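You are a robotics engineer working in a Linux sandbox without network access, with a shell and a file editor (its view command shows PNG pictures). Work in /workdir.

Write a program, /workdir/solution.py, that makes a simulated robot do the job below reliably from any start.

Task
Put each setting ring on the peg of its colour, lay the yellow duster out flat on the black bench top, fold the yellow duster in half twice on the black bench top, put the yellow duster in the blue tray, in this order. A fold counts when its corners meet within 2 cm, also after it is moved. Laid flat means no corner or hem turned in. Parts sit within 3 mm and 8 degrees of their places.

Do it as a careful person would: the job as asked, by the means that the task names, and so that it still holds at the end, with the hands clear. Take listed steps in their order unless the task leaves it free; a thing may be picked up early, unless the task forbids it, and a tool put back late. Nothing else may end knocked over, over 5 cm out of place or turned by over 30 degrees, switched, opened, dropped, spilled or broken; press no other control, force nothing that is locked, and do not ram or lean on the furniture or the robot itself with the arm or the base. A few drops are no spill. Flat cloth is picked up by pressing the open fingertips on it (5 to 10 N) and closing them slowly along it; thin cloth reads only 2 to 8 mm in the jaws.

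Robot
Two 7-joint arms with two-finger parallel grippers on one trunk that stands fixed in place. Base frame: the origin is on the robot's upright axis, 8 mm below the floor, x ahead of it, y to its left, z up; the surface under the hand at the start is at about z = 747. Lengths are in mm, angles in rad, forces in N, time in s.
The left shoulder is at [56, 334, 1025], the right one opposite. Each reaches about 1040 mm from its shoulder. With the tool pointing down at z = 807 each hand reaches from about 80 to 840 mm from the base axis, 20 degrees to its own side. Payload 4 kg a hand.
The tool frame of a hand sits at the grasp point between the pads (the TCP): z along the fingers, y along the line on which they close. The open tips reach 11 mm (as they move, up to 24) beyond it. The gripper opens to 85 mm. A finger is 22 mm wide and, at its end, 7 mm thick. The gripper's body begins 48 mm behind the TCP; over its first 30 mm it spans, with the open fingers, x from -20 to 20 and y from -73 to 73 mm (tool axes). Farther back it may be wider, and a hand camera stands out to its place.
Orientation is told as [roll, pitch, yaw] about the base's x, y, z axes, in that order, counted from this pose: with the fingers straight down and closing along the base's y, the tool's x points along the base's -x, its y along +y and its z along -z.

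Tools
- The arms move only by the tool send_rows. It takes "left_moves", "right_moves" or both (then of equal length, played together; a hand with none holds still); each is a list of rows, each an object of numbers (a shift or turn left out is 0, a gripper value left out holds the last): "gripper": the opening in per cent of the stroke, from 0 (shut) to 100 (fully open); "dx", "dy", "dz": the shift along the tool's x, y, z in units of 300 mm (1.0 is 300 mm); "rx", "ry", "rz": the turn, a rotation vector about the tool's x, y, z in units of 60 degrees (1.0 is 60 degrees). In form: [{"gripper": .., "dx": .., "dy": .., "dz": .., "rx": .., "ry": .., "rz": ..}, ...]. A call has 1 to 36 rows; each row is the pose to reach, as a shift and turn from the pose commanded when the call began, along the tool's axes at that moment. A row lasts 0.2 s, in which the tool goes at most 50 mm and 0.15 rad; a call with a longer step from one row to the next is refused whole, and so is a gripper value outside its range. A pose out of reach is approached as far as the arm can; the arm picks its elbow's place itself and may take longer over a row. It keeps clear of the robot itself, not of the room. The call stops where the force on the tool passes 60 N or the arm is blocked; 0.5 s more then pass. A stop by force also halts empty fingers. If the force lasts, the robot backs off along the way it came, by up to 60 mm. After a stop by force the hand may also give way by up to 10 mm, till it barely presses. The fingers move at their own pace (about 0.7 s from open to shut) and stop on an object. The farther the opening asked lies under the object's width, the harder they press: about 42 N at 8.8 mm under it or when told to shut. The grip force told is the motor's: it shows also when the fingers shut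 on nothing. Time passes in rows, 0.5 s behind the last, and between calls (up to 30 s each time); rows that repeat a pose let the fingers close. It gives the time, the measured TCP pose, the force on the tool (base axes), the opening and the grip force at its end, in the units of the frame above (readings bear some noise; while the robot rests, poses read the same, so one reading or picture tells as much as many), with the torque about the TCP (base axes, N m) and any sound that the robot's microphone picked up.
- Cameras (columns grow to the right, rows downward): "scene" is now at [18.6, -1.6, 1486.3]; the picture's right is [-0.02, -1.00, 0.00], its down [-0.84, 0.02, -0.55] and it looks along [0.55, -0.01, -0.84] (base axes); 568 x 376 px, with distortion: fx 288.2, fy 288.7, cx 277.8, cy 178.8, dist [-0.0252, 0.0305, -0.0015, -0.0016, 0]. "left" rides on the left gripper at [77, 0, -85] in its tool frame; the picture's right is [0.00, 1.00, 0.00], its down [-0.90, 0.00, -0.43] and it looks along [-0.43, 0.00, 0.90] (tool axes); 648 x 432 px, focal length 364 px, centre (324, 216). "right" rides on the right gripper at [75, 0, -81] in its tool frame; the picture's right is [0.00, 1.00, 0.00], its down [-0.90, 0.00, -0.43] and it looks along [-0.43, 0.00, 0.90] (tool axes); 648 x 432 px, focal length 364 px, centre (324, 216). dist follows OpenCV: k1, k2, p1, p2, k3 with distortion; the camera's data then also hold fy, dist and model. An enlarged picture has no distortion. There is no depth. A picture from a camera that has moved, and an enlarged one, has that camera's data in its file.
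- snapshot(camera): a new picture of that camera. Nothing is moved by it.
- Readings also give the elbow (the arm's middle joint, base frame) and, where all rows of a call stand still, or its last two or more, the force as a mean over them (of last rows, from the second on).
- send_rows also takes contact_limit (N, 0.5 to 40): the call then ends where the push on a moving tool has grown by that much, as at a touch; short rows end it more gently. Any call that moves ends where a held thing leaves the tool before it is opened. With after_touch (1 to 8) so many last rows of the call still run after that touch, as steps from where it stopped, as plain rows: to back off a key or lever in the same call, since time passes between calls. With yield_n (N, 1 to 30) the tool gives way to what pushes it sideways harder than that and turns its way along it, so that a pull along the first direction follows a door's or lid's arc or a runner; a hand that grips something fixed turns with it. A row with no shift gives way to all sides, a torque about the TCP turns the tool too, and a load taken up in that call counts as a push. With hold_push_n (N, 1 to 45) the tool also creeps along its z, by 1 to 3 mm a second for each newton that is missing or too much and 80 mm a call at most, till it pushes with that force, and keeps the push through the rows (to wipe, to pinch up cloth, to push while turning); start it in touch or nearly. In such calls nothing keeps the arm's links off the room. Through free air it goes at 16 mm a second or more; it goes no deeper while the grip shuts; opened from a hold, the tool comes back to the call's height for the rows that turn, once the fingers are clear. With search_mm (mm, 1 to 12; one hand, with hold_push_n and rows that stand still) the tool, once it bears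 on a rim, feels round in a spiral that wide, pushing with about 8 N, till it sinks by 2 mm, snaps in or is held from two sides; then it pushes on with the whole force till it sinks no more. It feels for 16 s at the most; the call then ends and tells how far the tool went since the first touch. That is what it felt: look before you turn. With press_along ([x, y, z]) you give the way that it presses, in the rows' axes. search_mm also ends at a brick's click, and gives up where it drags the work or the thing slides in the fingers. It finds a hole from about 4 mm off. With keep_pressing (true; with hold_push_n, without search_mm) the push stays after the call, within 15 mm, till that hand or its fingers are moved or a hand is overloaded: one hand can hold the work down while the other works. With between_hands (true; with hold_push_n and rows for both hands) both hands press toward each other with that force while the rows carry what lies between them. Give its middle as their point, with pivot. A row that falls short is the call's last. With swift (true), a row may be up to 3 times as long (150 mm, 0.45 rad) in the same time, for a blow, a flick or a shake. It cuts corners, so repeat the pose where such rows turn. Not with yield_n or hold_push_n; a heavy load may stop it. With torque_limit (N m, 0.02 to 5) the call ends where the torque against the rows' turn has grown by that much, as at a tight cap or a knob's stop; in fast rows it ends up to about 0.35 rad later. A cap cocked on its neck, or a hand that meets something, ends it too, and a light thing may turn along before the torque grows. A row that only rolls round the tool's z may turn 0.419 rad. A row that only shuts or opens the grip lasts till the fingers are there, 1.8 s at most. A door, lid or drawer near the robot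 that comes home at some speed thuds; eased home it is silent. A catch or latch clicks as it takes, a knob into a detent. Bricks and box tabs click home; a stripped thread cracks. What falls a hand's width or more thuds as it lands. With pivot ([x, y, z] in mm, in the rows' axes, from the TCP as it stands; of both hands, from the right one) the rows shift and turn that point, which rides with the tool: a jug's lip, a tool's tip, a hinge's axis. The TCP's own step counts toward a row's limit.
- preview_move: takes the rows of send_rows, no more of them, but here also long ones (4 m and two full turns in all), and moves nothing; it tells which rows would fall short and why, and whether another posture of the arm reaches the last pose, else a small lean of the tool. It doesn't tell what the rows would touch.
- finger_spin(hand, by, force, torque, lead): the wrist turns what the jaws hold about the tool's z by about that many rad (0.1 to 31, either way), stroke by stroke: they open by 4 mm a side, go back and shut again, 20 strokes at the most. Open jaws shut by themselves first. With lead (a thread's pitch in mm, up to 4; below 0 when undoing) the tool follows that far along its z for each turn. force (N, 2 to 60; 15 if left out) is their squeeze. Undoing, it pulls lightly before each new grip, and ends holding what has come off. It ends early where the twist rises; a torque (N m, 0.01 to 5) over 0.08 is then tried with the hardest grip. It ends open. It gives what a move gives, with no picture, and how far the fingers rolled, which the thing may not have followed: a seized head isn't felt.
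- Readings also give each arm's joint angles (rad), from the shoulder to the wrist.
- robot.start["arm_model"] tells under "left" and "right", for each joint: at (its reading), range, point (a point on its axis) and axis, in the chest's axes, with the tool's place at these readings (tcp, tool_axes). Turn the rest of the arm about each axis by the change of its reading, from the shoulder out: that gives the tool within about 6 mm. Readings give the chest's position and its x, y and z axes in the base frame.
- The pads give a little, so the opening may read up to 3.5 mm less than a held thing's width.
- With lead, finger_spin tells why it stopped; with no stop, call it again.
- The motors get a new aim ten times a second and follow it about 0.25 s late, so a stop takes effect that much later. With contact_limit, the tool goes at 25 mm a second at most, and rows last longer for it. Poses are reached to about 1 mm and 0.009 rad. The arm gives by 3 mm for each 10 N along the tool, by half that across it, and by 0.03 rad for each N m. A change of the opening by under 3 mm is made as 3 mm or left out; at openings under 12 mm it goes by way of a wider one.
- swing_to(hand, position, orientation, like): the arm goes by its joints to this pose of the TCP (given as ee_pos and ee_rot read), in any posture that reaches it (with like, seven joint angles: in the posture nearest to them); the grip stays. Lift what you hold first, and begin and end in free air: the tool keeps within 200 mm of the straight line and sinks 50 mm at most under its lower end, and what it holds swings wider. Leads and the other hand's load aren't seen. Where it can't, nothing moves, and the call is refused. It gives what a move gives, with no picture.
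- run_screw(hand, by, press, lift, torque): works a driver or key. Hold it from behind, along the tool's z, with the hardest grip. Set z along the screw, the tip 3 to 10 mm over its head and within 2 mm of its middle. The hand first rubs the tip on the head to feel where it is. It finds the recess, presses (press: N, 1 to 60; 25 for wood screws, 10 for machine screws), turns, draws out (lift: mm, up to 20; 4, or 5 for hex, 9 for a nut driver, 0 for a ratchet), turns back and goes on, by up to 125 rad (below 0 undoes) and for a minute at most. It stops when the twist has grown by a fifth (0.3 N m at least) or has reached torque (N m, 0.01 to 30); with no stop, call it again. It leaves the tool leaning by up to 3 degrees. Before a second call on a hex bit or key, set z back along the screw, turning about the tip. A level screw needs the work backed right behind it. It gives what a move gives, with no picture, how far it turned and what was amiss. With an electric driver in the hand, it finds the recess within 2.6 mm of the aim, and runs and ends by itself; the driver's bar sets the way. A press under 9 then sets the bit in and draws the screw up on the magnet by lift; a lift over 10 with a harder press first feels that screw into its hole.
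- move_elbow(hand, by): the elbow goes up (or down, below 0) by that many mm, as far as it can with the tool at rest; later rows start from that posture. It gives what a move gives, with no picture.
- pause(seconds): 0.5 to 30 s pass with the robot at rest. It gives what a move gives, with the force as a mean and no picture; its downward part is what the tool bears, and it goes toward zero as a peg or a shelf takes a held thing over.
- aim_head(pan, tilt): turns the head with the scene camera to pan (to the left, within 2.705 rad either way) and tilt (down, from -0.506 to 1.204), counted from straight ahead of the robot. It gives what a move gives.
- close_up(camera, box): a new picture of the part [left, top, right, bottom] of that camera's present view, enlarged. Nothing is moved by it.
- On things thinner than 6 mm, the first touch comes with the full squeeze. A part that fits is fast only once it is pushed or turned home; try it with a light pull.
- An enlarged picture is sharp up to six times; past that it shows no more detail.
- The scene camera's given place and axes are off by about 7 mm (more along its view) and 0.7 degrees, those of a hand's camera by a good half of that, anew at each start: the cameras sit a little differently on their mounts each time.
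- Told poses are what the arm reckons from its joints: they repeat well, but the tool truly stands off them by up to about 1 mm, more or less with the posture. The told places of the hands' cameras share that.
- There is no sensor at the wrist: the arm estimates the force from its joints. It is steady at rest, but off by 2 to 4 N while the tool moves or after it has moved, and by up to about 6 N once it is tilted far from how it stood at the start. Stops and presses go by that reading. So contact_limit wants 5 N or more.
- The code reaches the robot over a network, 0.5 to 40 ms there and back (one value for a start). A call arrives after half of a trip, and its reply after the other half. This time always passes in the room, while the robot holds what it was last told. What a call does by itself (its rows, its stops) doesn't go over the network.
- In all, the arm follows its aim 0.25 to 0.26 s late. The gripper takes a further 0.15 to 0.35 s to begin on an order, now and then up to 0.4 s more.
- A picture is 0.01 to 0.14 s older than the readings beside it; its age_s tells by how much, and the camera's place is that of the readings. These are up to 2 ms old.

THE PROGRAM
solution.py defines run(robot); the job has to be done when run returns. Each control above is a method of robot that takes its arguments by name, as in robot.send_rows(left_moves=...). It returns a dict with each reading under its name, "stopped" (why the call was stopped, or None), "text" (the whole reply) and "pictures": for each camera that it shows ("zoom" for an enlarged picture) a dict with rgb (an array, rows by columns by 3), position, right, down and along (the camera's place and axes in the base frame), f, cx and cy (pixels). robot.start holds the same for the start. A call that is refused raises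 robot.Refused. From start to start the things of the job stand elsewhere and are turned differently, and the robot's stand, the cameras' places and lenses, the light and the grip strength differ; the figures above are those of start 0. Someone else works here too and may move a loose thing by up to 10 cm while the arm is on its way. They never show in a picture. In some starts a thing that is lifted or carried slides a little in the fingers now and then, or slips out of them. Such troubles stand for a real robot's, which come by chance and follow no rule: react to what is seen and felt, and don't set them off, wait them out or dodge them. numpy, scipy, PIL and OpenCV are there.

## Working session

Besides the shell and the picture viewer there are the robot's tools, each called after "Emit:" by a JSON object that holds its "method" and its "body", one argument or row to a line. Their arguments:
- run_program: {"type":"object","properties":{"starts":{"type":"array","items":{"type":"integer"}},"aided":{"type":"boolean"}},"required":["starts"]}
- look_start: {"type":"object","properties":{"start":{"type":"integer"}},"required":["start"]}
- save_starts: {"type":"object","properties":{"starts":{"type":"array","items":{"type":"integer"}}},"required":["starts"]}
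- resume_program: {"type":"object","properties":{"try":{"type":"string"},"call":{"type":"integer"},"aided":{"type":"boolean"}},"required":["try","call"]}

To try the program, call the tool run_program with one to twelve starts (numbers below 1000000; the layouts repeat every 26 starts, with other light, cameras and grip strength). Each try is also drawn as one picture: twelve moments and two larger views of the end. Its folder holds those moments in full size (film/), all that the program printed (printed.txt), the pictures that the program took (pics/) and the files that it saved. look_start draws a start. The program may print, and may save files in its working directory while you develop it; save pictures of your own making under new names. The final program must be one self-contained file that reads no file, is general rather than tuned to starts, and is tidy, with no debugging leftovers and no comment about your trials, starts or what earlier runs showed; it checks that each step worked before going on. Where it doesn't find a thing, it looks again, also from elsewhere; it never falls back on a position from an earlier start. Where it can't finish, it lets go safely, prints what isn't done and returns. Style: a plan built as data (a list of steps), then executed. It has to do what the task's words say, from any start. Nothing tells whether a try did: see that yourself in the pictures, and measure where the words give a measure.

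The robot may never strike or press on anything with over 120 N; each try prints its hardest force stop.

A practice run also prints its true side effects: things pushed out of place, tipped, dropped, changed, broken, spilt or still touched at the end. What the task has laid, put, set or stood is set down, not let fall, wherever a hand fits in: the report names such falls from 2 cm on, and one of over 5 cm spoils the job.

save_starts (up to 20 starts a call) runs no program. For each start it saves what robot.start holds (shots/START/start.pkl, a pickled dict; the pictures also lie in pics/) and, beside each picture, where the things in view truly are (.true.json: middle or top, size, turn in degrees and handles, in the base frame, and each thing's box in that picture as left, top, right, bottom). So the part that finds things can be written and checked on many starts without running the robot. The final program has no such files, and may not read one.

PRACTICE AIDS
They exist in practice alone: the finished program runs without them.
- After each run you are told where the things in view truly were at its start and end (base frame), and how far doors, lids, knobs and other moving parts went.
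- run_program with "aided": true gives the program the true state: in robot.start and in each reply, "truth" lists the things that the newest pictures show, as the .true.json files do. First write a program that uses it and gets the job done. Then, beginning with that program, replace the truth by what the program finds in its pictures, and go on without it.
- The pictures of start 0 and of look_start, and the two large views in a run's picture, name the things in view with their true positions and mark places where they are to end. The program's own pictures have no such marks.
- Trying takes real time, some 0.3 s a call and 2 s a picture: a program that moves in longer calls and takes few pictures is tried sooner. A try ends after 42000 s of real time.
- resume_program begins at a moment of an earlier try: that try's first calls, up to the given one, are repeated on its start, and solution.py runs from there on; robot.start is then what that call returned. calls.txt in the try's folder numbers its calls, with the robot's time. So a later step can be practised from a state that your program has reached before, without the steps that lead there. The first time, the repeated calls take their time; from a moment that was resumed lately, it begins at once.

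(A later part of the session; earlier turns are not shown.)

```bash
cd /workdir && cat src/78_fold.py src/80_plan.py src/dev.py; cat tools/full.sh tools/res.sh tools/log.sh; cat tmp/pat.txt
```

```text
# ---------------------------------------------------------------------------------------------
# Folding the duster and putting it away
# ---------------------------------------------------------------------------------------------

Pinch = namedtuple("Pinch", "inset span behind thickest")

FIRST_FOLD = Pinch(50, 40, 3, 2.75), Pinch(72, 34, 3, 3.5), Pinch(60, 48, 3, np.inf)
SECOND_FOLD = Pinch(31, 63, 1, 5.4), Pinch(22, 57, 1, 5.4), Pinch(31, 71, 1, np.inf)


def grips_on_middle(bench, shape, ways, pinch):
    """The grips on the cloth's middle line across the first of these headings that the arms can
    manage, and that heading."""
    for way in ways:
        middle, ahead, _, width = shape.frame(way)
        DBG('  frame', middle, ahead * 1000, _, width, bench.duster_side)
        aside = (width / 2 - pinch.inset) * left_of(ahead)
        spots = [(middle - pinch.behind * ahead + side * aside, heading(aside)) for side in (1, -1)]
        grips = choose_grips(bench, spots, swing=ways[0] - way)
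        if grips:
            return grips, heading(ahead)
    fetch(bench, shape)
    raise Spoilt("the duster had to be brought within reach")


def take_by_middle(bench, shape, ways, pinches):
    """Pinches the cloth on its middle line. A ridge that comes up bunched, and so too thick, is
    smoothed out and pinched anew."""
    for pinch in pinches:
        carry = take_up(bench, *grips_on_middle(bench, shape, ways, pinch), pinch.span)
        if max(map(bench.arms.width, HANDS)) < pinch.thickest:
            return carry
        bench.arms.grip(HANDS, *np.arange(14, pinch.span + 6, 4), hold_push_n=PRESS)
        bench.put_back = None
        shape = find_duster(bench)


def fold(bench, carry, length, width, laid_way, lean):
    """Lifts cloth by its middle line and lays it down, folded, behind that line, which then
    faces about the heading `laid_way`."""
    stations = choose_runway(carry, length, width,
                             partial(runway, bench, length, length / 2 - 22, lean), laid_way, 0.6)
    carry.through(Station(carry.start, 60, carry.way, 0), Station(carry.start, length + 10, carry.way, 0),
                  *stations)
    carry.let_go(stations[-1])
    bench.crease = carry.way


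def corners_meet(shape, length, width, ways):
    """Whether the cloth has that size and the corners stacked toward these headings meet, with
    something to spare for what is still to be done with it."""
    apart_by = max(shape.overhang(length, width), *map(shape.corner_gap, ways))
    DBG('  meet', shape.overhang(length, width), *map(shape.corner_gap, ways))
    return shape.is_rectangle(length, width, 26) and apart_by < CORNERS_MEET - 4


def fold_once(bench):
    side, shape = bench.duster_side, find_duster(bench)
    if not is_flat(bench, shape, 22):
        raise Spoilt("the duster no longer lies flat")
    carry = take_by_middle(bench, shape, (-np.pi / 2, 0.0), FIRST_FOLD)
    fold(bench, carry, side / 2, side, -np.pi / 2, 0.17)
    if not corners_meet(find_duster(bench), side, side / 2, bench.crease + np.pi * np.array([0.75, 1.25])):
        raise Spoilt("the corners of the first fold do not meet")


def fold_again(bench):
    side, shape = bench.duster_side, find_duster(bench)
    if not shape.is_rectangle(side, side / 2, 28):
        raise Spoilt("the first fold has come apart")
    carry = take_by_middle(bench, shape, [bench.crease + np.pi / 2], SECOND_FOLD)
    fold(bench, carry, side / 2, side / 2, heading(bench.front[1]), 0.5)
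    if not corners_meet(find_duster(bench), side / 2, side / 2, [bench.crease + 0.75 * np.pi]):
        raise Spoilt("the corners of the second fold do not meet")


def take_by_closed_corner(bench, shape, hand):
    """Pinches the folded duster where both creases meet, for there a pull acts on all layers."""
    corner = shape.outermost(toward(bench.crease - np.pi / 4))
    way = heading(corner - shape.middle)
    spot = corner - (22 + 6 * min(bench.misses, 2)) * toward(way), way
    return take_up(bench, choose_grips(bench, [spot], [[hand]], (0.0, 0.3, -0.3)), way, 56)


def way_into_tray(carry, shape):
    """The stations by which the folded duster is slid to the tray and drawn in over a corner."""
    tray = carry.bench.outlines["tray"]
    middle = tray.mean(axis=0)
    diagonal = max(tray - middle, key=lambda half: half @ (toward(carry.way) + unit(middle - carry.start)))
    ahead, way = unit(diagonal), carry.way + wrap(heading(diagonal) - carry.way)
    rim, end = middle - diagonal + 12 * ahead, middle + (dist(carry.start, shape.middle) - 2) * ahead
    slide = rim - min(60, (rim - carry.start) @ ahead - 10) * ahead - carry.start
    swerve = wrap(heading(slide) - way) * min(np.linalg.norm(slide) / 300, 0.8)
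    return [Station(carry.start + 0.1 * slide, 10, carry.way, 0),
            Station(carry.start + 0.5 * slide, 10, way + swerve, 0),
            Station(carry.start + slide, 12, way + swerve / 2, 0),
            Station(rim - 25 * ahead, 48, way + swerve / 3, 0),
            Station(rim + 25 * ahead, 44, way + swerve / 5, 0),
            Station(end - 35 * ahead, 42, way, 0), Station(end, 35, way, 0), Station(end, 15, way, 0)]


def slide_into_tray(bench, shape):
    carry = take_by_closed_corner(bench, shape, nearer_hand(bench.outlines["tray"].mean(axis=0)))
    stations = way_into_tray(carry, shape)
    for part in (stations[:2], stations[2:4], stations[4:7], stations[7:]):
        check_unmoved(bench, "tray", "blue", TRAY_HEIGHT)
        carry.through(*part, step=20)
        bench.crease = carry.way + np.pi / 4
    carry.let_go(stations[-1], 44)


def put_in_tray(bench):
    side = bench.duster_side / 2
    for moved in (False, True):
        find_tray(bench)
        shape = find_duster(bench)
        DBG('  meet', shape.corner_gap(bench.crease + 0.75 * np.pi))
        if not shape.is_rectangle(side, side, 38) or shape.corner_gap(bench.crease + 0.75 * np.pi) > CORNERS_MEET - 2:
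            raise Spoilt("the folds have come apart")
        DBG('  in tray', max(gap([bench.outlines["tray"]], xy) for xy in shape.hull))
        if max(gap([bench.outlines["tray"]], xy) for xy in shape.hull) < 0:
            return
        if moved:
            raise Setback("the duster does not lie within the tray")
        slide_into_tray(bench, shape)


# ---------------------------------------------------------------------------------------------
# The plan
# ---------------------------------------------------------------------------------------------

Step = namedtuple("Step", "aim action tries rests_on", defaults=(3, None))

LAY_FLAT = Step("lay the duster out flat", lay_flat, 10)
STEPS = [
    Step("move the hands out of the way", get_ready),
    Step("measure the bench's height", feel_bench),
    Step("find the pegs", find_stand),
    Step("find the duster", find_duster),
    Step("find the tray", find_tray),
    Step("find the rings", find_rings),
    *(Step(f"put the {colour} ring on its peg", partial(put_ring, colour=colour), 7) for colour in COLOURS),
    Step("fit the head's camera to the hand's", calibrate_head),
    LAY_FLAT,
    Step("fold the duster in half", fold_once, 5, LAY_FLAT),
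    Step("fold the duster in half again", fold_again, 5, LAY_FLAT),
    Step("put the duster in the tray", put_in_tray, 5, LAY_FLAT),
    Step("see that the rings are still on their pegs", check_rings),
]


def let_go_safely(bench):
    """Sets down what the hands hold, opens them a little and takes them out of the way."""
    arms = bench.arms
    for _ in range(3):
        if bench.put_back:
            with contextlib.suppress(Setback):
                bench.put_back()
    bench.put_back = None
    for hand in filter(arms.holds, HANDS):
        with contextlib.suppress(Setback):
            arms.rise([hand], bench.level(5) - arms.position(hand)[2], step=5, contact_limit=8)
        arms.grip([hand], arms.width(hand) + 25)
    with contextlib.suppress(Setback):
        bench.rest()


def execute(bench, steps):
    """Takes the steps in order; repeats one that fails, after the one it rests on if need be."""
    at, failures = 0, Counter()
    while at < len(steps):
        step = steps[at]
        try:
            DBG('STEP', step.aim, bench)
            step.action(bench)
            at += 1
        except (Setback, ValueError, IndexError, cv2.error) as trouble:
            DBG('SETBACK', trouble)
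            print(f"Could not {step.aim} this time: {trouble}")
            let_go_safely(bench)
            failures[step.aim] += 1
            if isinstance(trouble, Spoilt) and step.rests_on:
                at = steps.index(step.rests_on)
            if failures[step.aim] >= step.tries:
                print("Not done: " + "; ".join(step.aim for step in steps[at:]))
                return
    print("All steps are done.")


def run(robot):
    execute(Bench(robot), STEPS)

# ---- development harness (not part of the final program) ----
import time, pickle
A=np.array; rad=np.radians; DEV=None
np.set_printoptions(precision=1,suppress=True,linewidth=200)
class Dev:
    def __init__(s,robot,verbose=True):
        s._r=robot; s.Refused=robot.Refused; s.n=0; s.start=robot.start; s.T={}; s.v=verbose; s.log=open('log.txt','w'); s.cam=None; s.t0=time.time()
        if 'left_ee_pos' not in s.start: s.start=s.pause(seconds=0.5)
        s.note(s.start); globals()['DEV']=s; s.shapes=[]
    def note(s,o):
        for x in o.get('truth',[]): s.T[x['name']]=x
    def say(s,*a):
        print(*a,file=s.log,flush=True)
        if s.v: print(*a)
    def __getattr__(s,name):
        def f(**k):
            t=time.time()
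            try: o=getattr(s._r,name)(**k)
            except s._r.Refused as e:
                s.say('>> REFUSED',name,e); raise
            s.n+=1; s.note(o)
            if 'left_ee_pos' in o:
                ex=[l for l in o['text'].split('\n') if not l.startswith(('t:','left_','right_','chest','head pan','left joints','right joints'))]
                nr=len(k.get('left_moves',k.get('right_moves',[])))
                s.say('>>',s.n,name[:5],nr,f"{time.time()-t:.0f}s t{o['t']}",*[f"| {h[0]} {o[h+'_ee_pos']} y{np.degrees(o[h+'_ee_rot'][2]):.0f} F{o.get(h+'_mean force',o[h+'_contact_force'])} w{o[h+'_width']} e{o[h+'_elbow'][1]:.0f} j{o[h+'_joint angles'][6]:.1f}" for h in HANDS if h+'_moves' in k or k.get('hand')==h or name=='pause'],*[e[:160] for e in ex])
            else: print('>>',s.n,name,k if name!='preview_move' else '',file=s.log,flush=True)
            return o
        return f
    def see(s,P=None,r=220,name='',cam='scene'):
        if P is None or s.cam is None or cam!='scene':
            o=s.snapshot(camera=cam); c=o['pictures'][cam]
            if cam=='scene': s.cam=c
        else: c=s.cam
        if P is not None:
            d=A(P,float)-c['position']; z=d@c['along']; u=c['cx']+c['f']*(d@c['right'])/z; v=c['cy']+c['f']*(d@c['down'])/z
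            H,W=c['rgb'].shape[:2]; h=min(r*c['f']/z,H/2); w=min(h*1.5,W/2); u=np.clip(u,w,W-w); v=np.clip(v,h,H-h)
            o=s.close_up(camera=cam,box=[int(u-w),int(v-h),int(u+w),int(v+h)]); c=o['pictures']['zoom']
        cv2.imwrite(f'v{s.n:03d}_{name}.png',c['rgb'][:,:,::-1]); s.tell(name); return c
    def tell(s,name=''):
        d=s.T.get('yellow duster')
        if d: s.say('   duster',name,A(d['own_corners']).astype(int).tolist(),'open',d['lies_open'],'top',d['top_z'],{k:v for k,v in d.items() if k not in('name','centre','corners','own_corners','lies_open','top_z')} or '')
    @property
    def C(s): return A(s.T['yellow duster']['own_corners'])[:,:2]
    @property
    def z(s): return s.T['black bench top']['top'][2]
PARK={'left':pose((330,400),1030,np.pi),'right':pose((330,-400),1030,np.pi)}
def home(a):
    for h in HANDS:
        a.call('swing_to',hand=h,position=list(PARK[h][:3]),orientation=[0,0,float(np.pi)],like=[-0.25,0.15,0,1.9,0,1.1,0])
def park(a): a.follow({h:[PARK[h]] for h in HANDS})
def DBG(*a):
    if a[0]=='STEP':
        if a[1].startswith(('lay','fold','put the duster')): save_state(DEV,a[2])
        a=a[:2]
    if a[0]=='SETBACK':
        print('#',DEV.n,end=' ')
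        if not isinstance(a[1],Setback): import traceback; print(traceback.format_exc()[-600:])
    np.set_printoptions(precision=1,suppress=True,linewidth=200,legacy='1.25')
    f=lambda x: round(float(x),2) if isinstance(x,(float,np.floating)) else tuple(map(f,x)) if isinstance(x,tuple) else x
    t=' '.join(str(f(x)) for x in a).replace('array(','').replace('])',']')
    print(f'#{DEV.n}',t,file=DEV.log,flush=True)
def spread(r):
    C=A(r.T['yellow duster']['own_corners']); return [int(dist(C[i],C[j])) for i,j in ((0,1),(1,2),(2,3),(3,0),(0,2),(1,3))]
def SHOW(x):
    r=DEV
    if isinstance(x,View): cv2.imwrite(f'w{r.n:03d}.png',np.uint8(np.clip(x.rgb,0,255))[:,:,::-1]); return
    v=x.plan.view; im=np.uint8(np.clip(v.rgb,0,255))[:,:,::-1].copy(); z=x.plan.z
    for u in v.pixels(x.outline[::4],z): cv2.circle(im,tuple(np.round(u).astype(int)),0,(255,0,255),1)
    for u in v.pixels(x.corners,z): cv2.circle(im,tuple(np.round(u).astype(int)),6,(0,255,0),1)
    d=r.T.get('yellow duster')
    if d:
        for i,c in enumerate(d['own_corners']):
            u=v.pixels(c[:2],c[2]).astype(int); cv2.circle(im,tuple(u),2,(0,0,255),-1); cv2.putText(im,str(i),tuple(u+6),0,0.5,(255,255,255),1)
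        cv2.putText(im,f"{d['lies_open']} {spread(r)}",(65,im.shape[0]-8),0,0.7,(255,255,255),1); DBG('TRUE',d['lies_open'],spread(r),A(d['own_corners']).astype(int).tolist())
    cv2.imwrite(f'v{r.n:03d}.png',im)
    r.shapes.append(dict(n=r.n,rgb=np.uint8(np.clip(v.rgb,0,255)),place=v.place,axes=v.axes,lens=v.lens,z=z,outline=x.outline,truth=d)); pickle.dump(r.shapes,open('shapes.pkl','wb'))

KEEP=('z','front','outlines','pegs','ring_hand','head','duster_side','crease','edges','radii','seated')
def save_state(r,b):
    import base64
    d={k:getattr(b,k) for k in KEEP if hasattr(b,k)}; d['pegs']={c:tuple(p) for c,p in b.pegs.items()}; d['errors']=b.eyes.errors
    open(f'state{r.n:03d}.txt','w').write(base64.b64encode(pickle.dumps(d)).decode())
def load_state(r,text):
    import base64
    d=pickle.loads(base64.b64decode(text)); r.start=dict(r.start,pictures={}); b=Bench(r)
    for c,e in d.pop('errors').items(): b.eyes.errors[c][:]=e
    d['pegs']={c:Round(*p) for c,p in d['pegs'].items()}; b.__dict__.update(d); p,n=b.edges[-1]; b.arms.wall=p-30*n,n
    for c in ('scene',*HANDS): b.eyes.whole(c)
    return b
def layers(r,way):
    C=A(r.T['yellow duster']['own_corners']); D=C-C.mean(0); return np.round(np.c_[D[:,:2]@toward(way),D[:,:2]@left_of(toward(way)),D[:,2]]).astype(int).tolist()
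def snap(b,cam,name=''):
    v=b.eyes.whole(cam); cv2.imwrite(f'w{DEV.n:03d}{name}.png',np.uint8(np.clip(v.rgb,0,255))[:,:,::-1])
def side_cam(b,hand,xy,frm,d=200):
    # a low sideways look with a hand camera from heading frm
    seat,sight=b.eyes.seat(hand); p=pose(xy,b.z,wound(hand,xy,frm+np.pi),0.75*toward(frm)); p[:3]-=axes_of(p)@(seat+d*sight); p[2]=max(p[2],b.level(25)); b.go({hand:p},opening=85); b.eyes.whole(hand)
def zoom(b,cam,xy,half,h=10): SHOW(b.eyes.close(cam,xy,b.z+h,half))
def variant():
    import os
    for k in range(100):
        try: os.close(os.open(f'/tmp/variant_{k}',os.O_CREAT|os.O_EXCL)); return k
        except FileExistsError: pass
#!/bin/bash
/workdir/tools/exp.sh <<'X'
def run(robot):
    r=Dev(robot,False); b=Bench(r); execute(b,STEPS)
    if r.T: print(spread(r))
X
#!/bin/bash
# res.sh RUN statefile-number  < experiment body (gets r, b)
cd /workdir; { echo "STATE='$(cat runs/$1/state$2.txt)'"; echo "def run(robot):"; echo "    r=Dev(robot,False); b=bench=load_state(r,STATE); arms=b.arms"; sed 's/^/    /'; } | tools/exp.sh
#!/bin/bash
# debug lines of a run from a pattern on
sed -n "/${2:-STEP lay_flat}/,\$p" /workdir/runs/$1/log.txt | grep '^#' | cut -c1-${3:-230}
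def tell(n):
    sh=find_duster(b); C=A(r.T['yellow duster']['own_corners']); print(n,spread(r),(C-[0,0,b.z]).round().astype(int).tolist()); return sh
def side(sh):
    a,c=sh.facing(np.pi)[:2]
    side_cam(b,'left',a+[15,0],np.pi/2,150); zoom(b,'left',a+[20,0],45,5); b.rest()
    side_cam(b,'right',c+[15,0],-np.pi/2,150); zoom(b,'right',c+[20,0],45,5); b.rest()
sh=tell('start')
pat_hem(b,sh,np.pi,[(40,14),(26,36),(26,14),(11,58),(11,36),(11,12)]); sh=tell('patted'); side(sh)
pat_hem(b,sh,0,[(54,14),(40,36),(40,14),(26,14),(11,12)]); sh=tell('patted')
execute(b,STEPS[-4:-2])
```

```bash
cd /workdir && cat src/10_head.py src/20_arms.py
```

```text
import contextlib
import itertools
from collections import Counter, namedtuple
from functools import partial

import cv2
import numpy as np
from scipy import ndimage
from scipy.optimize import least_squares
from scipy.spatial.transform import Rotation

HANDS = ("left", "right")
SHOULDER = {"left": np.array([60.0, 330.0]), "right": np.array([60.0, -330.0])}
SHOULDER_HEIGHT, UPPER_ARM, FOREARM, HAND_LENGTH = 1025.0, 421.0, 314.0, 310.0
ELBOW_ROOM = 510.0
FINGERS_DOWN = np.diag([-1.0, 1.0, -1.0])
UP = np.array([0.0, 0.0, 1.0])
STROKE = 85.0
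TIP = 24.5
HEAD_AIM = (0.0, 0.95)

# the hand and its camera as balls: x, y, z in the tool's axes and the radius
HAND_BALLS = np.array([[0, 50, -60, 24], [0, -50, -60, 24], [0, 0, -130, 46], [0, 0, -220, 52],
                       [80, 35, -100, 28], [80, -35, -100, 28]], float)
ARM_RADII = (54, 58, 64, 70, 76, 76, 76, 80, 95)

COLOURS = ("white", "blue", "green", "red")
USUAL_BENCH_HEIGHT = 745.0
RING_HEIGHT = 14.0
BLOCK_HEIGHT = 18.0
STAND_HEIGHT = 38.0
TRAY_HEIGHT = 25.0

LARGEST_SIDE = 360.0
CORNERS_MEET = 20.0
PRESS = 7.5
EMPTY = 1.2
WORK_PLACE = np.array([450.0, 60.0])

# hue, half the width of its range (degrees) and least saturation
HUES = {"red": (358, 16, 0.35), "green": (135, 40, 0.25), "blue": (218, 28, 0.3),
        "yellow": (51, 13, 0.45), "warm": (40, 28, 0.2)}


class Setback(Exception):
    """A step did not come off; it may be tried again."""


class Spoilt(Setback):
    """What an earlier step brought about no longer holds."""


def unit(v):
    v = np.asarray(v, float)
    return v / max(np.linalg.norm(v), 1e-9)


def heading(v):
    return float(np.arctan2(v[1], v[0]))


def toward(angle):
    return np.array([np.cos(angle), np.sin(angle)])


def left_of(v):
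    return np.array([-v[1], v[0]])


def wrap(angle):
    return (angle + np.pi) % (2 * np.pi) - np.pi


def dist(a, b):
    return float(np.linalg.norm(np.asarray(a, float) - np.asarray(b, float)))


def grid_of(xs, ys):
    return np.array(list(itertools.product(xs, ys)), float)


def hull_of(points):
    return cv2.convexHull(np.asarray(points, np.float32))[:, 0].astype(float)


def box_round(points):
    """The corners of the smallest rectangle round the points, anticlockwise."""
    corners = cv2.boxPoints(cv2.minAreaRect(np.asarray(points, np.float32))).astype(float)
    return corners[np.argsort([heading(c) for c in corners - corners.mean(axis=0)])]


def length_and_width(box):
    """The sides of a rectangle as vectors, the longer first."""
    return sorted((box[1] - box[0], box[2] - box[1]), key=np.linalg.norm, reverse=True)


def gap(outlines, points):
    """The least distance from the points to the outlines; below 0 if one lies within."""
    return min((-cv2.pointPolygonTest(np.float32(outline), (float(x), float(y)), True)
                for outline in outlines for x, y in np.reshape(points, (-1, 2))), default=1e3)


def circle(xy, radius):
    return xy + radius * toward(np.linspace(0, 2 * np.pi, 16, endpoint=False)).T



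# ---------------------------------------------------------------------------------------------
# Moving the arms
# ---------------------------------------------------------------------------------------------

def pose(xy, z, yaw, lean=(0.0, 0.0)):
    """A tool pose as six numbers. The yaw is not wrapped, so that it tells the wrist's winding;
    lean is the way (base x, y) in which the hand's body tips from the vertical, in rad."""
    return np.array([xy[0], xy[1], z, yaw, lean[0], lean[1]], float)


def axes_of(p):
    tip_over = Rotation.from_rotvec([-p[5], p[4], 0.0])
    return (tip_over * Rotation.from_euler("z", p[3])).as_matrix() @ FINGERS_DOWN


def fingers_of(p):
    """The way in which the fingers point."""
    lean = np.hypot(p[4], p[5])
    return -np.array([*(p[4:] * np.sinc(lean / np.pi)), np.cos(lean)])


def tip_of(p):
    return p[:3] + TIP * fingers_of(p)


def tip_pose(xy, z, yaw, lean=(0.0, 0.0)):
    """The pose that has the shut fingertips at xy, z."""
    p = pose(xy, z, yaw, lean)
    p[:3] -= TIP * fingers_of(p)
    return p


def shifted(p, dxy=(0.0, 0.0), dz=0.0):
    return p + np.array([dxy[0], dxy[1], dz, 0.0, 0.0, 0.0])


def nearer_hand(xy):
    return min(HANDS, key=lambda hand: dist(SHOULDER[hand], xy))


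def easy_yaw(hand, xy):
    """The yaw at which the wrist is in the middle of its range."""
    return np.pi + heading(np.asarray(xy)[:2] - SHOULDER[hand])


def wound(hand, xy, yaw):
    """The same yaw, counted so that it lies in the wrist's range."""
    middle = easy_yaw(hand, xy)
    return middle + wrap(yaw - middle)


def posture(hand, p):
    """Where the shoulder, the raised elbow and the wrist are at this pose."""
    shoulder = np.array([*SHOULDER[hand], SHOULDER_HEIGHT])
    wrist = p[:3] - HAND_LENGTH * fingers_of(p)
    reach, line = dist(wrist, shoulder), unit(wrist - shoulder)
    along = np.clip((FOREARM ** 2 + reach ** 2 - UPPER_ARM ** 2) / (2 * FOREARM * reach), -1, 1)
    forearm = along * line - np.sqrt(1 - along ** 2) * unit(UP - line[2] * line)
    return shoulder, wrist - FOREARM * forearm, wrist


def ease(hand, p):
    """Roughly by how many mm the arm stays within its limits at this pose."""
    shoulder, elbow, wrist = posture(hand, p)
    reach = dist(wrist, shoulder)
    bend = np.arccos(np.clip(unit(wrist - elbow) @ unit(p[:3] - wrist), -1, 1))
    twist = abs(p[3] - easy_yaw(hand, wrist))
    return min(reach - 230, 728 - reach, 300 * (1.98 - bend), 150 * (2.95 - twist),
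               ELBOW_ROOM - abs(elbow[1]))


def hand_balls(p):
    return p[:3] + HAND_BALLS[:, :3] @ axes_of(p).T


def apart(poses):
    """Roughly how many mm of room two arms leave each other at these poses."""
    if len(poses) < 2:
        return np.inf

    def balls(hand):
        p = poses[hand]
        shoulder, elbow, wrist = posture(hand, p)
        on_arm = [*np.linspace(wrist, elbow, 5), *np.linspace(elbow, shoulder, 5)[1:]]
        return np.array([*hand_balls(p), *on_arm]), np.r_[HAND_BALLS[:, 3], ARM_RADII]

    (left, sizes), (right, _) = balls("left"), balls("right")
    return (np.linalg.norm(left[:, None] - right, axis=2) - sizes[:, None] - sizes).min()


def comfort(margin):
    """A score for a margin in mm: 0 where it is ample, falling steeply as it runs out."""
    return np.minimum(margin - 30, 0) + 5 * np.minimum(margin - 10, 0)


def within_reach(hand, xy, z, yaw, lean):
    """A pose with the fingertips at xy, z, turned and leant as little otherwise than asked as the
    arm needs. Returns its score and the pose."""
    easy, choices = easy_yaw(hand, xy), []
    turned = np.clip(yaw, easy - 2.7, easy + 2.7)
    for extra in (0, 0.15, -0.15, 0.3, -0.3, 0.45, 0.6, 0.75):
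        p = tip_pose(xy, z, turned, lean + extra * unit(SHOULDER[hand] - xy))
        score = comfort(ease(hand, p))
        choices.append((score - 40 * abs(extra) - 60 * abs(turned - yaw), p))
        if score == 0:
            break
    return max(choices, key=lambda choice: choice[0])


class Arms:
    """Moves the hands through poses given in the base frame."""

    def __init__(self, robot):
        self.robot = robot
        self.state = robot.start
        self.wall = np.array([0.0, -600.0]), np.array([0.0, 1.0])

    def wall_room(self, p):
        """How far a hand at this pose stays from the wall beside the bench."""
        point, inward = self.wall
        return ((hand_balls(p)[:, :2] - point) @ inward - HAND_BALLS[:, 3]).min()

    def call(self, control, **arguments):
        try:
            self.state = getattr(self.robot, control)(**arguments)
        except self.robot.Refused as refusal:
            raise Setback(f"{control} was refused: {refusal}")
        return self.state

    def position(self, hand):
        return np.array(self.state[hand + "_ee_pos"], float)

    def axes(self, hand):
        return Rotation.from_euler("xyz", self.state[hand + "_ee_rot"]).as_matrix() @ FINGERS_DOWN

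    def width(self, hand):
        return self.state[hand + "_width"]

    def holds(self, hand):
        return self.width(hand) >= EMPTY and (self.width(hand) < 12 or self.state[hand + "_finger_force"] > 8)

    def force(self, hand):
        return np.array(self.state.get(hand + "_mean force", self.state[hand + "_contact_force"]))

    def pose(self, hand):
        place, axes = self.position(hand), self.axes(hand)
        back = -axes[:, 2]
        lean = unit(back[:2]) * np.arccos(np.clip(back[2], -1, 1))
        upright = Rotation.from_rotvec([lean[1], -lean[0], 0.0]).as_matrix() @ axes
        roll = self.state[hand + "_joint angles"][6]
        rough = easy_yaw(hand, place) + (roll if hand == "right" else -roll)
        return pose(place, place[2], rough + wrap(heading(-upright[:, 0]) - rough), lean)

    def row(self, hand, target, opening):
        axes = self.axes(hand)
        shift = axes.T @ (target[:3] - self.position(hand)) / 300
        turn = Rotation.from_matrix(axes.T @ axes_of(target)).as_rotvec() / (np.pi / 3)
        row = dict(zip(("dx", "dy", "dz", "rx", "ry", "rz"), map(float, [*shift, *turn])))
        if opening is not None:
            row["gripper"] = float(np.clip(100 * opening / STROKE, 0, 100))
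        return row

    def raise_elbow(self, hand, sides=(-1, 1)):
        """Raises an elbow that has swung down to one of these sides (1 is the left)."""
        swing = self.state[hand + "_elbow"][1] - posture(hand, self.pose(hand))[1][1]
        if abs(swing) > 45 and np.sign(swing) in sides:
            with contextlib.suppress(Setback):
                self.call("move_elbow", hand=hand, by=250)

    def follow(self, ways, step=42.0, turn=0.14, opening=None, slack=18, **options):
        """Takes each hand in `ways` along its list of poses, in step with the other.
        Returns why the motion was stopped, or None."""
        hands = list(ways)
        for hand in hands:
            outward = np.sign(SHOULDER[hand][1])
            if (ways[hand][-1][1] - self.position(hand)[1]) * outward > 60:
                self.raise_elbow(hand, [outward])
        knots = np.array([[self.pose(h), *ways[h]] for h in hands]).transpose(1, 0, 2)
        if any(self.wall_room(p) < min(self.wall_room(here) - 3, 0) for knot in knots for p, here in zip(knot, knots[0])):
            raise Setback("the hand would come too near to the wall")
        track = []
        for a, b in zip(knots, knots[1:]):
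            rows = max(np.linalg.norm((b - a)[:, :3], axis=1).max() / step,
                       np.linalg.norm((b - a)[:, 3:], axis=1).max() / turn, 1)
            track.extend(np.linspace(a, b, int(np.ceil(rows)) + 1)[1:])
        for first in range(0, len(track), 36):
            part = track[first:first + 36]
            moves = {h + "_moves": [self.row(h, p[i], opening) for p in part]
                     for i, h in enumerate(hands)}
            stopped = self.call("send_rows", **moves, **options)["stopped"]
            if stopped and "contact_limit" in options:
                return stopped
            if stopped:
                raise Setback(stopped)
            for i, h in enumerate(hands):
                miss = self.pose(h) - part[-1][i]
                if max(np.linalg.norm(miss[:3]), 180 * np.linalg.norm(miss[3:])) > slack:
                    raise Setback(f"the {h} hand fell short of its pose")
            if first + 36 < len(track):
                rest = {h: [p[i] for p in track[first + 36:]] for i, h in enumerate(hands)}
                return self.follow(rest, step * 1.01, turn * 1.01, opening, slack, **options)
        return None

    def move(self, hand, *poses, **options):
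        return self.follow({hand: poses}, **options)

    def settle(self, targets, within=0.4):
        """Corrects the small errors that a move leaves."""
        for _ in range(3):
            off = {h: [p] for h, p in targets.items() if dist(self.position(h), p[:3]) > within}
            if not off:
                return
            self.follow(off)

    def rise(self, hands, by, **options):
        return self.follow({h: [shifted(self.pose(h), dz=by)] for h in hands}, **options)

    def grip(self, hands, *openings, **options):
        rows = [{"gripper": float(np.clip(100 * w / STROKE, 0, 100))} for w in openings]
        return self.call("send_rows", **{h + "_moves": rows for h in hands}, **options)
```

```bash
cd /workdir && cat src/50_bench.py; cat tools/exp.sh; ls runs | tail -30
```

```text
# ---------------------------------------------------------------------------------------------
# The workplace
# ---------------------------------------------------------------------------------------------

REST = {"left": pose((330, 400), 1030, np.pi), "right": pose((330, -400), 1030, np.pi)}
REST_JOINTS = {"left": [-0.25, 0.15, 0, 1.9, 0, 1.1, 0], "right": [0.25, 0.15, 0, 1.9, 0, 1.1, 0]}
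DISTRICTS = [(x, y) for y in (340, 0, -340) for x in (740, 440)]
CLEAR_HEIGHT = 115.0


class Bench:
    """The robot at its bench, and what it has found out so far."""

    def __init__(self, robot):
        self.arms = Arms(robot)
        self.eyes = Eyes(robot, self.arms)
        self.z = USUAL_BENCH_HEIGHT
        self.overview = None
        self.front = None
        self.edges = []
        self.outlines = {}
        self.pegs = {}
        self.rings = {}
        self.radii = {}
        self.seated = set()
        self.landmarks = []
        self.ring_hand = None
        self.head = None
        self.duster_side = None
        self.crease = None
        self.misses = 0
        self.put_back = None

    def level(self, height):
        """The TCP's z at which the shut fingertips are that high over the bench."""
        return self.z + TIP + height

    def others(self, *names):
        return [outline for name, outline in self.outlines.items() if name not in names]

    def onto_bench(self, points):
        """How far the nearest of the points lies behind the front edge."""
        point, inward = self.front
        return float(((np.reshape(points, (-1, 2)) - point) @ inward).min())

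    def room(self, *ignored):
        """A function that tells how far points are from things and from the bench's edges."""
        free = np.ones((300, 300), np.uint8)
        for outline in self.others(*ignored):
            cv2.fillPoly(free, [np.int32(np.round(outline / 5 + [0, 150]))], 0)
        far = 5 * np.float32(ndimage.distance_transform_edt(free) - ndimage.distance_transform_edt(1 - free))

        def room_at(points, edges=True):
            room = cv2.remap(far, np.float32(points / 5 + [0, 150]), None, cv2.INTER_LINEAR, None, cv2.BORDER_REPLICATE)
            inside = np.min([(points - point) @ inward for point, inward in self.edges], axis=0)
            return np.minimum(room, 18 + 0.6 * inside) if edges else room

        return room_at

    def aim(self, pan, tilt):
        if self.head != (pan, tilt):
            self.arms.call("aim_head", pan=pan, tilt=tilt)
            self.head = pan, tilt

    def go(self, targets, height=CLEAR_HEIGHT, **options):
        """Takes hands to poses by way of a height that clears what stands on the bench."""
        def raised(p):
            return shifted(p, dz=max(0.0, self.level(height) - p[2]))

        self.arms.follow({h: [raised(self.arms.pose(h)), raised(p), p]
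                          for h, p in targets.items()}, **options)

    def rest(self):
        """Takes both hands out of the way, with the elbows up and the wrists unwound."""
        away = {h: REST[h] for h in HANDS if dist(self.arms.position(h), REST[h][:3]) > 20}
        if away:
            self.go(away)
        for hand in HANDS:
            if np.abs(np.array(self.arms.state[hand + "_joint angles"])[[2, 4, 6]]).max() > 0.9:
                self.unwind(hand)

    def unwind(self, hand):
        self.arms.call("swing_to", hand=hand, position=REST[hand][:3].tolist(),
                       orientation=[0, 0, float(np.pi)], like=REST_JOINTS[hand])

    def look_down(self, hand, xy, distance, spin=0.0):
        """Points a hand's camera at a place, from as nearly the wanted side as the arm can."""
        seat, sight = self.eyes.seat(hand)
        choices = []
        for lean, turn in itertools.product(np.arange(-0.3, 0.8, 0.15), (0, -0.5, 0.5, -1.2, 1.2, 2.4)):
            p = pose(xy, self.z, easy_yaw(hand, xy) + spin + turn,
                     lean * unit(SHOULDER[hand] - xy))
            p[:3] -= axes_of(p) @ (seat + distance * sight)
            p[2] = max(p[2], self.level(CLEAR_HEIGHT - 15))
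            choices.append((min(ease(hand, p), self.arms.wall_room(p), 45) - 8 * abs(lean - 0.2) - 8 * abs(turn), p))
        self.go({hand: max(choices, key=lambda c: c[0])[1]})
        return self.eyes.whole(hand)

    def search(self, near=None):
        """Pictures of the bench, part by part: by the head first, then by the hands."""
        districts = sorted(map(np.array, DISTRICTS), key=lambda d: 0 if near is None else dist(d, near))
        self.rest()
        for xy in districts:
            yield self.eyes.close("scene", xy, self.z, 240), xy
        for xy in districts:
            yield self.look_down(nearer_hand(xy), xy, 420), xy
            self.rest()

    def note_pegs(self, pegs):
        self.pegs = pegs
        ends = [pegs[COLOURS[0]], pegs[COLOURS[-1]]]
        along = unit(ends[1].xy - ends[0].xy)
        half = max(peg.radius for peg in pegs.values()) + 9
        self.outlines["stand"] = hull_of([end.xy + s * (end.radius + 6) * along + t * half * left_of(along)
                                          for end, s in zip(ends, (-1, 1)) for t in (-1, 1)])


def get_ready(bench):
    for hand in HANDS:
        bench.unwind(hand)
    bench.aim(*HEAD_AIM)
    bench.overview = bench.eyes.whole("scene")
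    calibrate_head(bench)


def feel_bench(bench):
    """Measures the bench's height by touching it, with each hand, where it is bare."""
    plan = Plan(bench.eyes.whole("scene"), (550, 0), 450, bench.z, 0.5)
    shade = plan.value / np.median(plan.value)
    bare = (plan.saturation < 0.3) & (shade < 1.5) & (shade > 0.6)
    room = ndimage.distance_transform_edt(bare).astype(np.float32) / plan.scale
    arms, heights = bench.arms, []
    for hand in HANDS:
        side = np.sign(SHOULDER[hand][1])
        spots = np.array([[(x, side * y) for x in range(400, 600, 25) for y in range(0, 350, 25)
                           if bench.onto_bench((x, y)) > 80]], float)
        xy = spots[0, plan.sample(room, spots).argmax()]
        over = pose(xy, bench.level(35), easy_yaw(hand, xy))
        bench.go({hand: over}, opening=0)
        if not arms.move(hand, shifted(over, dz=-80), step=4, contact_limit=6):
            raise Setback("the bench was not felt")
        arms.grip([hand], *[0] * 5, hold_push_n=6)
        heights.append(arms.position(hand)[2] - TIP)
        bench.rest()
    bench.z = np.mean(heights) if np.ptp(heights) < 3 else min(heights)


def find_stand(bench):
    """Finds the pegs and measures them from several sides, which calibrates the hand's camera."""
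    z = bench.z + BLOCK_HEIGHT
    for view, xy in bench.search():
        discs = peg_discs(Plan(view, xy, 300, z))
        if len(discs) >= 2:
            break
    else:
        raise Setback("the peg stand was not found")
    middle = np.mean([disc.xy for disc in discs.values()], axis=0)
    bench.rest()
    from_head = Plan(bench.eyes.close("scene", middle, z, 170), middle, 190, z, 2)
    hand = bench.ring_hand = nearer_hand(middle)
    out, sightings, radii = unit(middle - SHOULDER[hand]), [], {}
    for spin, ahead, aside, distance in ((0, 0, 0, 290), (1.5, -50, 0, 240), (0, -20, 60, 240),
                                         (0, -20, -60, 240), (-1.5, -50, 0, 240)):
        view = bench.look_down(hand, middle + ahead * out + aside * left_of(out), distance, spin)
        discs = peg_discs(Plan(view, middle, 180, z, 2))
        sightings += [(view, COLOURS.index(c), view.pixels(d.xy, z)) for c, d in discs.items()]
        radii.update({c: d.radius for c, d in discs.items()})
        if len(discs) == len(COLOURS):
            middle = np.mean([disc.xy for disc in discs.values()], axis=0)

    def misfit(pegs):
        return [view.ground(pixel, z) - pegs[2 * i:2 * i + 2] for view, i, pixel in sightings]

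    if len(radii) < len(COLOURS) or len(sightings) < 12:
        raise Setback("the pegs were not seen well enough")
    pegs = bench.eyes.calibrate(hand, misfit, np.tile(middle, len(COLOURS)))
    if np.percentile(np.abs(misfit(pegs)), 90) > 1.5:
        raise Setback("the pictures of the pegs disagree")
    bench.note_pegs({c: Round(pegs[2 * i:2 * i + 2], radii[c], 1.0) for i, c in enumerate(COLOURS)})
    bench.landmarks = [(from_head.view, from_head.view.pixels(d.xy, z), bench.pegs[c].xy, z)
                       for c, d in peg_discs(from_head).items()]
    calibrate_head(bench)


def follow_stand(bench):
    """Looks down on the stand, and moves the pegs' places along with it if it has been moved."""
    hand, z = bench.ring_hand, bench.z + BLOCK_HEIGHT
    bench.arms.grip([hand], STROKE)
    for distance in (290, 450, 290):
        old = box_round(bench.outlines["stand"])
        middle, sides = old.mean(axis=0), length_and_width(old)
        view = bench.look_down(hand, middle + 25 * unit(SHOULDER[hand] - middle), distance)
        for new in tops_of(Plan(view, middle, 260, z), "warm", BLOCK_HEIGHT, 4000):
            DBG('stand', np.linalg.norm(length_and_width(new), axis=1), np.linalg.norm(sides, axis=1), new.mean(axis=0) - middle)
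            if dist(*np.linalg.norm([sides, length_and_width(new)], axis=2)) > 20:
                continue
            turn = wrap(2 * (heading(length_and_width(new)[0]) - heading(sides[0]))) / 2
            if dist(new.mean(axis=0), middle) < 5 and abs(turn) < 0.05:
                return view
            axes = np.array([toward(turn), left_of(toward(turn))])
            bench.note_pegs({colour: peg._replace(xy=new.mean(axis=0) + (peg.xy - middle) @ axes)
                             for colour, peg in bench.pegs.items()})
    return view


def calibrate_head(bench):
    """Fits the head's camera to the things that the hand's camera has measured as well."""
    def misfit(_):
        return [view.ground(pixel, z) - xy for view, pixel, xy, z in bench.landmarks]

    if bench.landmarks:
        bench.eyes.calibrate("scene", misfit)
    plan = Plan(bench.overview, (500, 0), 850, bench.z, 0.6)
    bench.front = front_edge(plan)
    bench.edges = [bench.front, side_edge(plan, bench.front, 1), side_edge(plan, bench.front, -1)]
    point, inward = bench.edges[-1]
    bench.arms.wall = point - 30 * inward, inward


def find_tray(bench):
    z = bench.z + TRAY_HEIGHT
    for view, xy in bench.search(near=np.mean(bench.outlines.get("tray", [(600, -400)]), axis=0)):
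        trays = tops_of(Plan(view, xy, 400, z, 0.6), "blue", TRAY_HEIGHT, 15000)
        for _ in range(2 if trays else 0):
            middle = trays[0].mean(axis=0)
            hand = nearer_hand(middle)
            bench.arms.grip([hand], 0)
            view = bench.look_down(hand, middle + 45 * unit(SHOULDER[hand] - middle), 480)
            trays = tops_of(Plan(view, middle, 320, z), "blue", TRAY_HEIGHT, 15000)
            if not trays:
                break
            if dist(trays[0].mean(axis=0), middle) < 35:
                bench.outlines["tray"] = trays[0]
                return
    raise Setback("the blue tray was not found")
#!/bin/bash
# solution.py = library + harness + experiment (stdin, or the last one with "again")
cd /workdir; [ "$1" = again ] || cat > tmp/exp.py
rm -f /tmp/variant_*; cat src/[0-8]*.py src/dev.py tmp/exp.py > solution.py; python3 tools/lint.py
065_start34
065_start36
065_start39
066_start32
067_start32
068_start32
069_start32
070_start32
071_start26
072_start34
073_start27
073_start29
073_start33
073_start35
073_start36
073_start38
073_start39
073_start40
074_start27
074_start52
074_start53
074_start54
074_start56
074_start57
074_start58
074_start60
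074_start63
074_start67
075_start57
076_start57
```

```bash
cd /workdir && tools/log.sh 074_start67 'STEP lay' 200 | head -120
```

```text
#104 STEP lay the duster out flat
#107 TRUE 0.2 [161, 184, 111, 96, 153, 221] [[685, -15, 731], [666, -175, 731], [821, -80, 762], [776, 17, 731]]
#107   hem 180.0 160.25 9.56 19.29 9.75
#107   grips ('left', [713.9, -34.6], [285.7,  -4.7,  16.5]) ('right', [ 697.9, -161.6], [82.8,  0. ,  0. ]) 79.02
#111   strayed 0.0
#113   pinch [2.0, 3.2]
#116   span 267.72
#117   runway [617.7 321.7] -3.66 -64.26
#119 TRUE 0.74 [275, 245, 353, 232, 415, 369] [[607, 472, 746], [575, 198, 738], [332, 161, 731], [378, 511, 731]]
#119   hem 176.34 357.24 19.55 15.47 17.66
#124 TRUE 0.78 [294, 253, 352, 230, 418, 386] [[606, 476, 736], [581, 183, 747], [329, 162, 731], [378, 511, 731]]
#124   hem 180.0 356.67 18.57 14.06 15.44
#124   grips ('left', [417.8, 495.4], [261.8,  -0. ,  -0. ]) ('right', [370.5, 167.8], [261.8,  -0. ,  -0. ]) 181.2
#128   strayed 2.04
#130   pinch [2.3, 2.3]
#133   runway [617.7 321.7] -3.66 -52.46
#135 TRUE 0.86 [354, 265, 350, 263, 445, 436] [[338, 521, 733], [313, 167, 733], [578, 146, 732], [600, 496, 733]]
#135   hem 176.34 357.95 17.5 11.25 5.79
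#140 TRUE 0.88 [355, 266, 351, 266, 445, 440] [[338, 521, 733], [313, 166, 733], [579, 146, 733], [603, 497, 733]]
#140   hem 180.0 356.95 17.56 10.44 5.05
#140   grips ('left', [352.8, 513.6], [265.8,  -0. ,  -0. ]) ('right', [328.1, 175.5], [265.8,  -0. ,  -0. ]) 155.03
#144   strayed 0.0
#146   pinch [2.3, 2.9]
#149   runway [ 338.  -144.1] 193.53 -250.01
#158 TRUE 1.0 [344, 346, 351, 346, 497, 484] [[270, 14, 720], [359, -319, 731], [697, -241, 737], [605, 98, 748]]
#158   hem 180.0 346.17 3.25 15.91 7.05
#158   hem 180.0 346.17 3.25 15.91 7.05
#158   hem 90.0 359.92 12.07 3.25 4.83
#158   hem -90.0 352.51 15.91 3.17 7.15
#158   grips ('left', [301.6,  16.8], [105.2,  -0. ,   0. ]) ('right', [ 390. , -307.4], [105.2,  -0. ,   0. ]) 186.12
#161   strayed 0.0
#163   pinch [1.3, 2.3]
#166   runway [617.7 321.7] -3.66 -54.46
#168 TRUE 0.83 [349, 258, 356, 284, 460, 428] [[613, 503, 731], [584, 155, 733], [326, 143, 731], [329, 499, 731]]
#168   hem 176.34 357.05 17.16 9.19 3.84
#173 TRUE 0.88 [350, 268, 356, 274, 452, 437] [[603, 501, 738], [594, 151, 737], [326, 143, 731], [329, 499, 731]]
#173   hem 180.0 358.03 18.06 8.27 4.37
#173   grips ('left', [344.7, 494.1], [269.2,  -0. ,  -0. ]) ('right', [339.9, 152.2], [269.2,  -0. ,  -0. ]) 177.47
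#177   strayed 0.0
#179   pinch [2.9, 2.9]
#182   runway [ 338.  -144.1] 193.53 -250.04
#191 TRUE 0.98 [351, 339, 346, 343, 491, 483] [[612, 98, 744], [692, -244, 731], [362, -325, 735], [281, 11, 718]]
#191   hem 180.0 349.99 25.86 12.94 5.76
#191   hem 180.0 349.99 25.86 12.94 5.76
#191   hem 90.0 356.55 9.17 25.86 7.23
#191   hem -90.0 341.02 12.94 23.85 5.49
#191   grips ('left', [309.9,  16. ], [104.4,  -0. ,   0. ]) ('right', [ 392.2, -304.6], [104.4,  -0. ,   0. ]) 181.2
#194   strayed 0.0
#196   pinch [2.9, 2.9]
#199   runway [617.7 321.7] -3.66 -55.98
#201 TRUE 0.85 [355, 263, 344, 269, 437, 441] [[337, 511, 736], [322, 156, 735], [585, 150, 733], [606, 494, 734]]
#201   hem 176.34 359.56 10.06 14.46 7.68
#206 TRUE 0.87 [354, 265, 351, 269, 442, 443] [[337, 510, 736], [322, 156, 735], [587, 145, 737], [606, 496, 733]]
#206   hem 180.0 360.45 7.22 14.22 7.33
#206   grips ('left', [354.5, 504.1], [267.1,  -0. ,  -0. ]) ('right', [337.5, 165.5], [267.1,  -0. ,  -0. ]) 167.15
#211   strayed 0.0
#213   pinch [2.0, 2.9]
#216   runway [ 338.  -144.1] 193.53 -250.31
#224 TRUE 0.96 [335, 347, 353, 346, 496, 480] [[269, 13, 725], [357, -311, 731], [697, -239, 736], [603, 102, 744]]
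#224   hem 180.0 337.23 0.93 11.46 15.63
#224   hem 180.0 337.23 0.93 11.46 15.63
#224   hem 90.0 360.67 9.0 0.93 6.46
#224   hem -90.0 351.45 11.46 2.65 13.85
#224   grips ('left', [300.7,  19.2], [105.5,  -0. ,   0. ]) ('right', [ 390.1, -303.7], [105.5,  -0. ,   0. ]) 185.13
#227   strayed 0.0
#229   pinch [1.6, 2.9]
#230 SETBACK the duster slipped out of the fingers
#234 STEP lay the duster out flat
#236 TRUE 0.95 [335, 289, 354, 325, 474, 445] [[275, -2, 687], [386, -315, 731], [670, -260, 736], [584, 84, 740]]
#236   rect [352.  317.2 356.8 341.3] misfit 24.23 blunt 39.24 wavy 24.48 area 1.06
#236   hem 180.0 352.02 20.39 16.63 24.48
#236   hem 180.0 352.02 20.39 16.63 24.48
#236   hem 90.0 341.28 10.68 20.39 7.88
#236   hem -90.0 317.24 16.63 3.02 4.8
#236   grips ('left', [294.7,   6. ], [107.4,  -0. ,   0. ]) ('right', [ 394.9, -314.7], [107.4,  -0. ,   0. ]) 186.12
#239   strayed 0.0
#241   pinch [0.0, 2.3]
#242 SETBACK the fingers did not catch the cloth
#243 STEP lay the duster out flat
#245 TRUE 0.93 [330, 288, 354, 311, 461, 445] [[281, -7, 676], [376, -319, 731], [659, -264, 736], [573, 80, 739]]
#245   hem 180.0 346.11 43.15 26.03 32.61
#245   hem 180.0 346.11 43.15 26.03 32.61
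#245   hem 90.0 324.78 11.0 43.15 8.32
#245   hem -90.0 317.05 26.03 2.19 5.47
#245   grips ('right', [ 364.4, -299.1], [192.9,  -0. ,  -0. ]) ('left', [ 630.5, -237.9], [170. , -25.4,   4.5]) 44.78
#248   strayed 0.0
#250   pinch [2.3, 2.3]
#253   span 267.18
#254   runway [617.7 321.7] -3.66 -60.4
#256 TRUE 0.88 [334, 328, 328, 353, 483, 466] [[298, 146, 737], [632, 150, 731], [650, 478, 741], [322, 499, 739]]
#256   hem 176.34 361.17 12.49 13.16 7.77
#262 TRUE 0.96 [349, 328, 348, 353, 497, 477] [[299, 146, 737], [648, 149, 731], [671, 477, 739], [323, 499, 738]]
#262   rect [338.1 347.5 353.6 360. ] misfit 11.35 blunt 27.43 wavy 13.37 area 1.04
#262   hem 180.0 360.01 14.03 15.81 6.63
#262   grips ('left', [366. , 491.6], [265.7,  -0. ,  -0. ]) ('right', [340.6, 153.5], [265.7,  -0. ,  -0. ]) 174.36
#265   strayed 16.33
#267   pinch [2.9, 2.9]
#270   runway [617.7 321.7] -3.66 -51.4
#272 TRUE 0.84 [266, 349, 262, 352, 445, 434] [[584, 145, 733], [318, 167, 739], [338, 516, 731], [600, 497, 734]]
#272   hem 176.34 353.81 5.1 16.56 7.63
#277 TRUE 0.87 [267, 349, 266, 350, 445, 434] [[585, 145, 739], [318, 167, 739], [338, 516, 731], [603, 495, 742]]
#277   hem 180.0 352.89 5.1 17.78 7.72
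#277   grips ('left', [358.7, 509.7], [265.9,  -0. ,  -0. ]) ('right', [334.8, 173.6], [265.9,  -0. ,  -0. ]) 160.16
#281   strayed 0.0
#283   pinch [2.0, 3.2]
#286   runway [ 338.  -144.1] 193.53 -250.35
#294 TRUE 0.98 [346, 337, 348, 352, 498, 478] [[692, -258, 732], [350, -313, 749], [275, 15, 723], [615, 85, 752]]
#294   rect [345.4 343.2 351.  349.5] misfit 3.92 blunt 18.93 wavy 10.68 area 1.06
#294   hem 180.0 345.37 5.39 32.71 9.16
#294   hem 180.0 345.37 5.39 32.71 9.16
#294   hem 90.0 349.5 25.6 5.39 5.46
#294   hem -90.0 343.21 32.71 19.46 10.11
#294   grips ('left', [308.6,   9.6], [104.1,  -0. ,   0. ]) ('right', [ 389.1, -311.4], [104.1,  -0. ,   0. ]) 181.2
#297   strayed 0.0
#299   pinch [3.2, 2.3]
#302   runway [617.7 321.7] -3.66 -56.42
#304 TRUE 0.85 [264, 344, 286, 356, 459, 430] [[316, 153, 736], [580, 158, 733], [616, 501, 735], [330, 509, 738]]
#304   hem 176.34 363.4 13.12 13.5 6.08
#309 TRUE 0.87 [270, 344, 272, 355, 449, 435] [[317, 154, 736], [587, 158, 745], [602, 502, 735], [330, 509, 738]]
#309   hem 180.0 362.4 14.19 12.16 6.42
```

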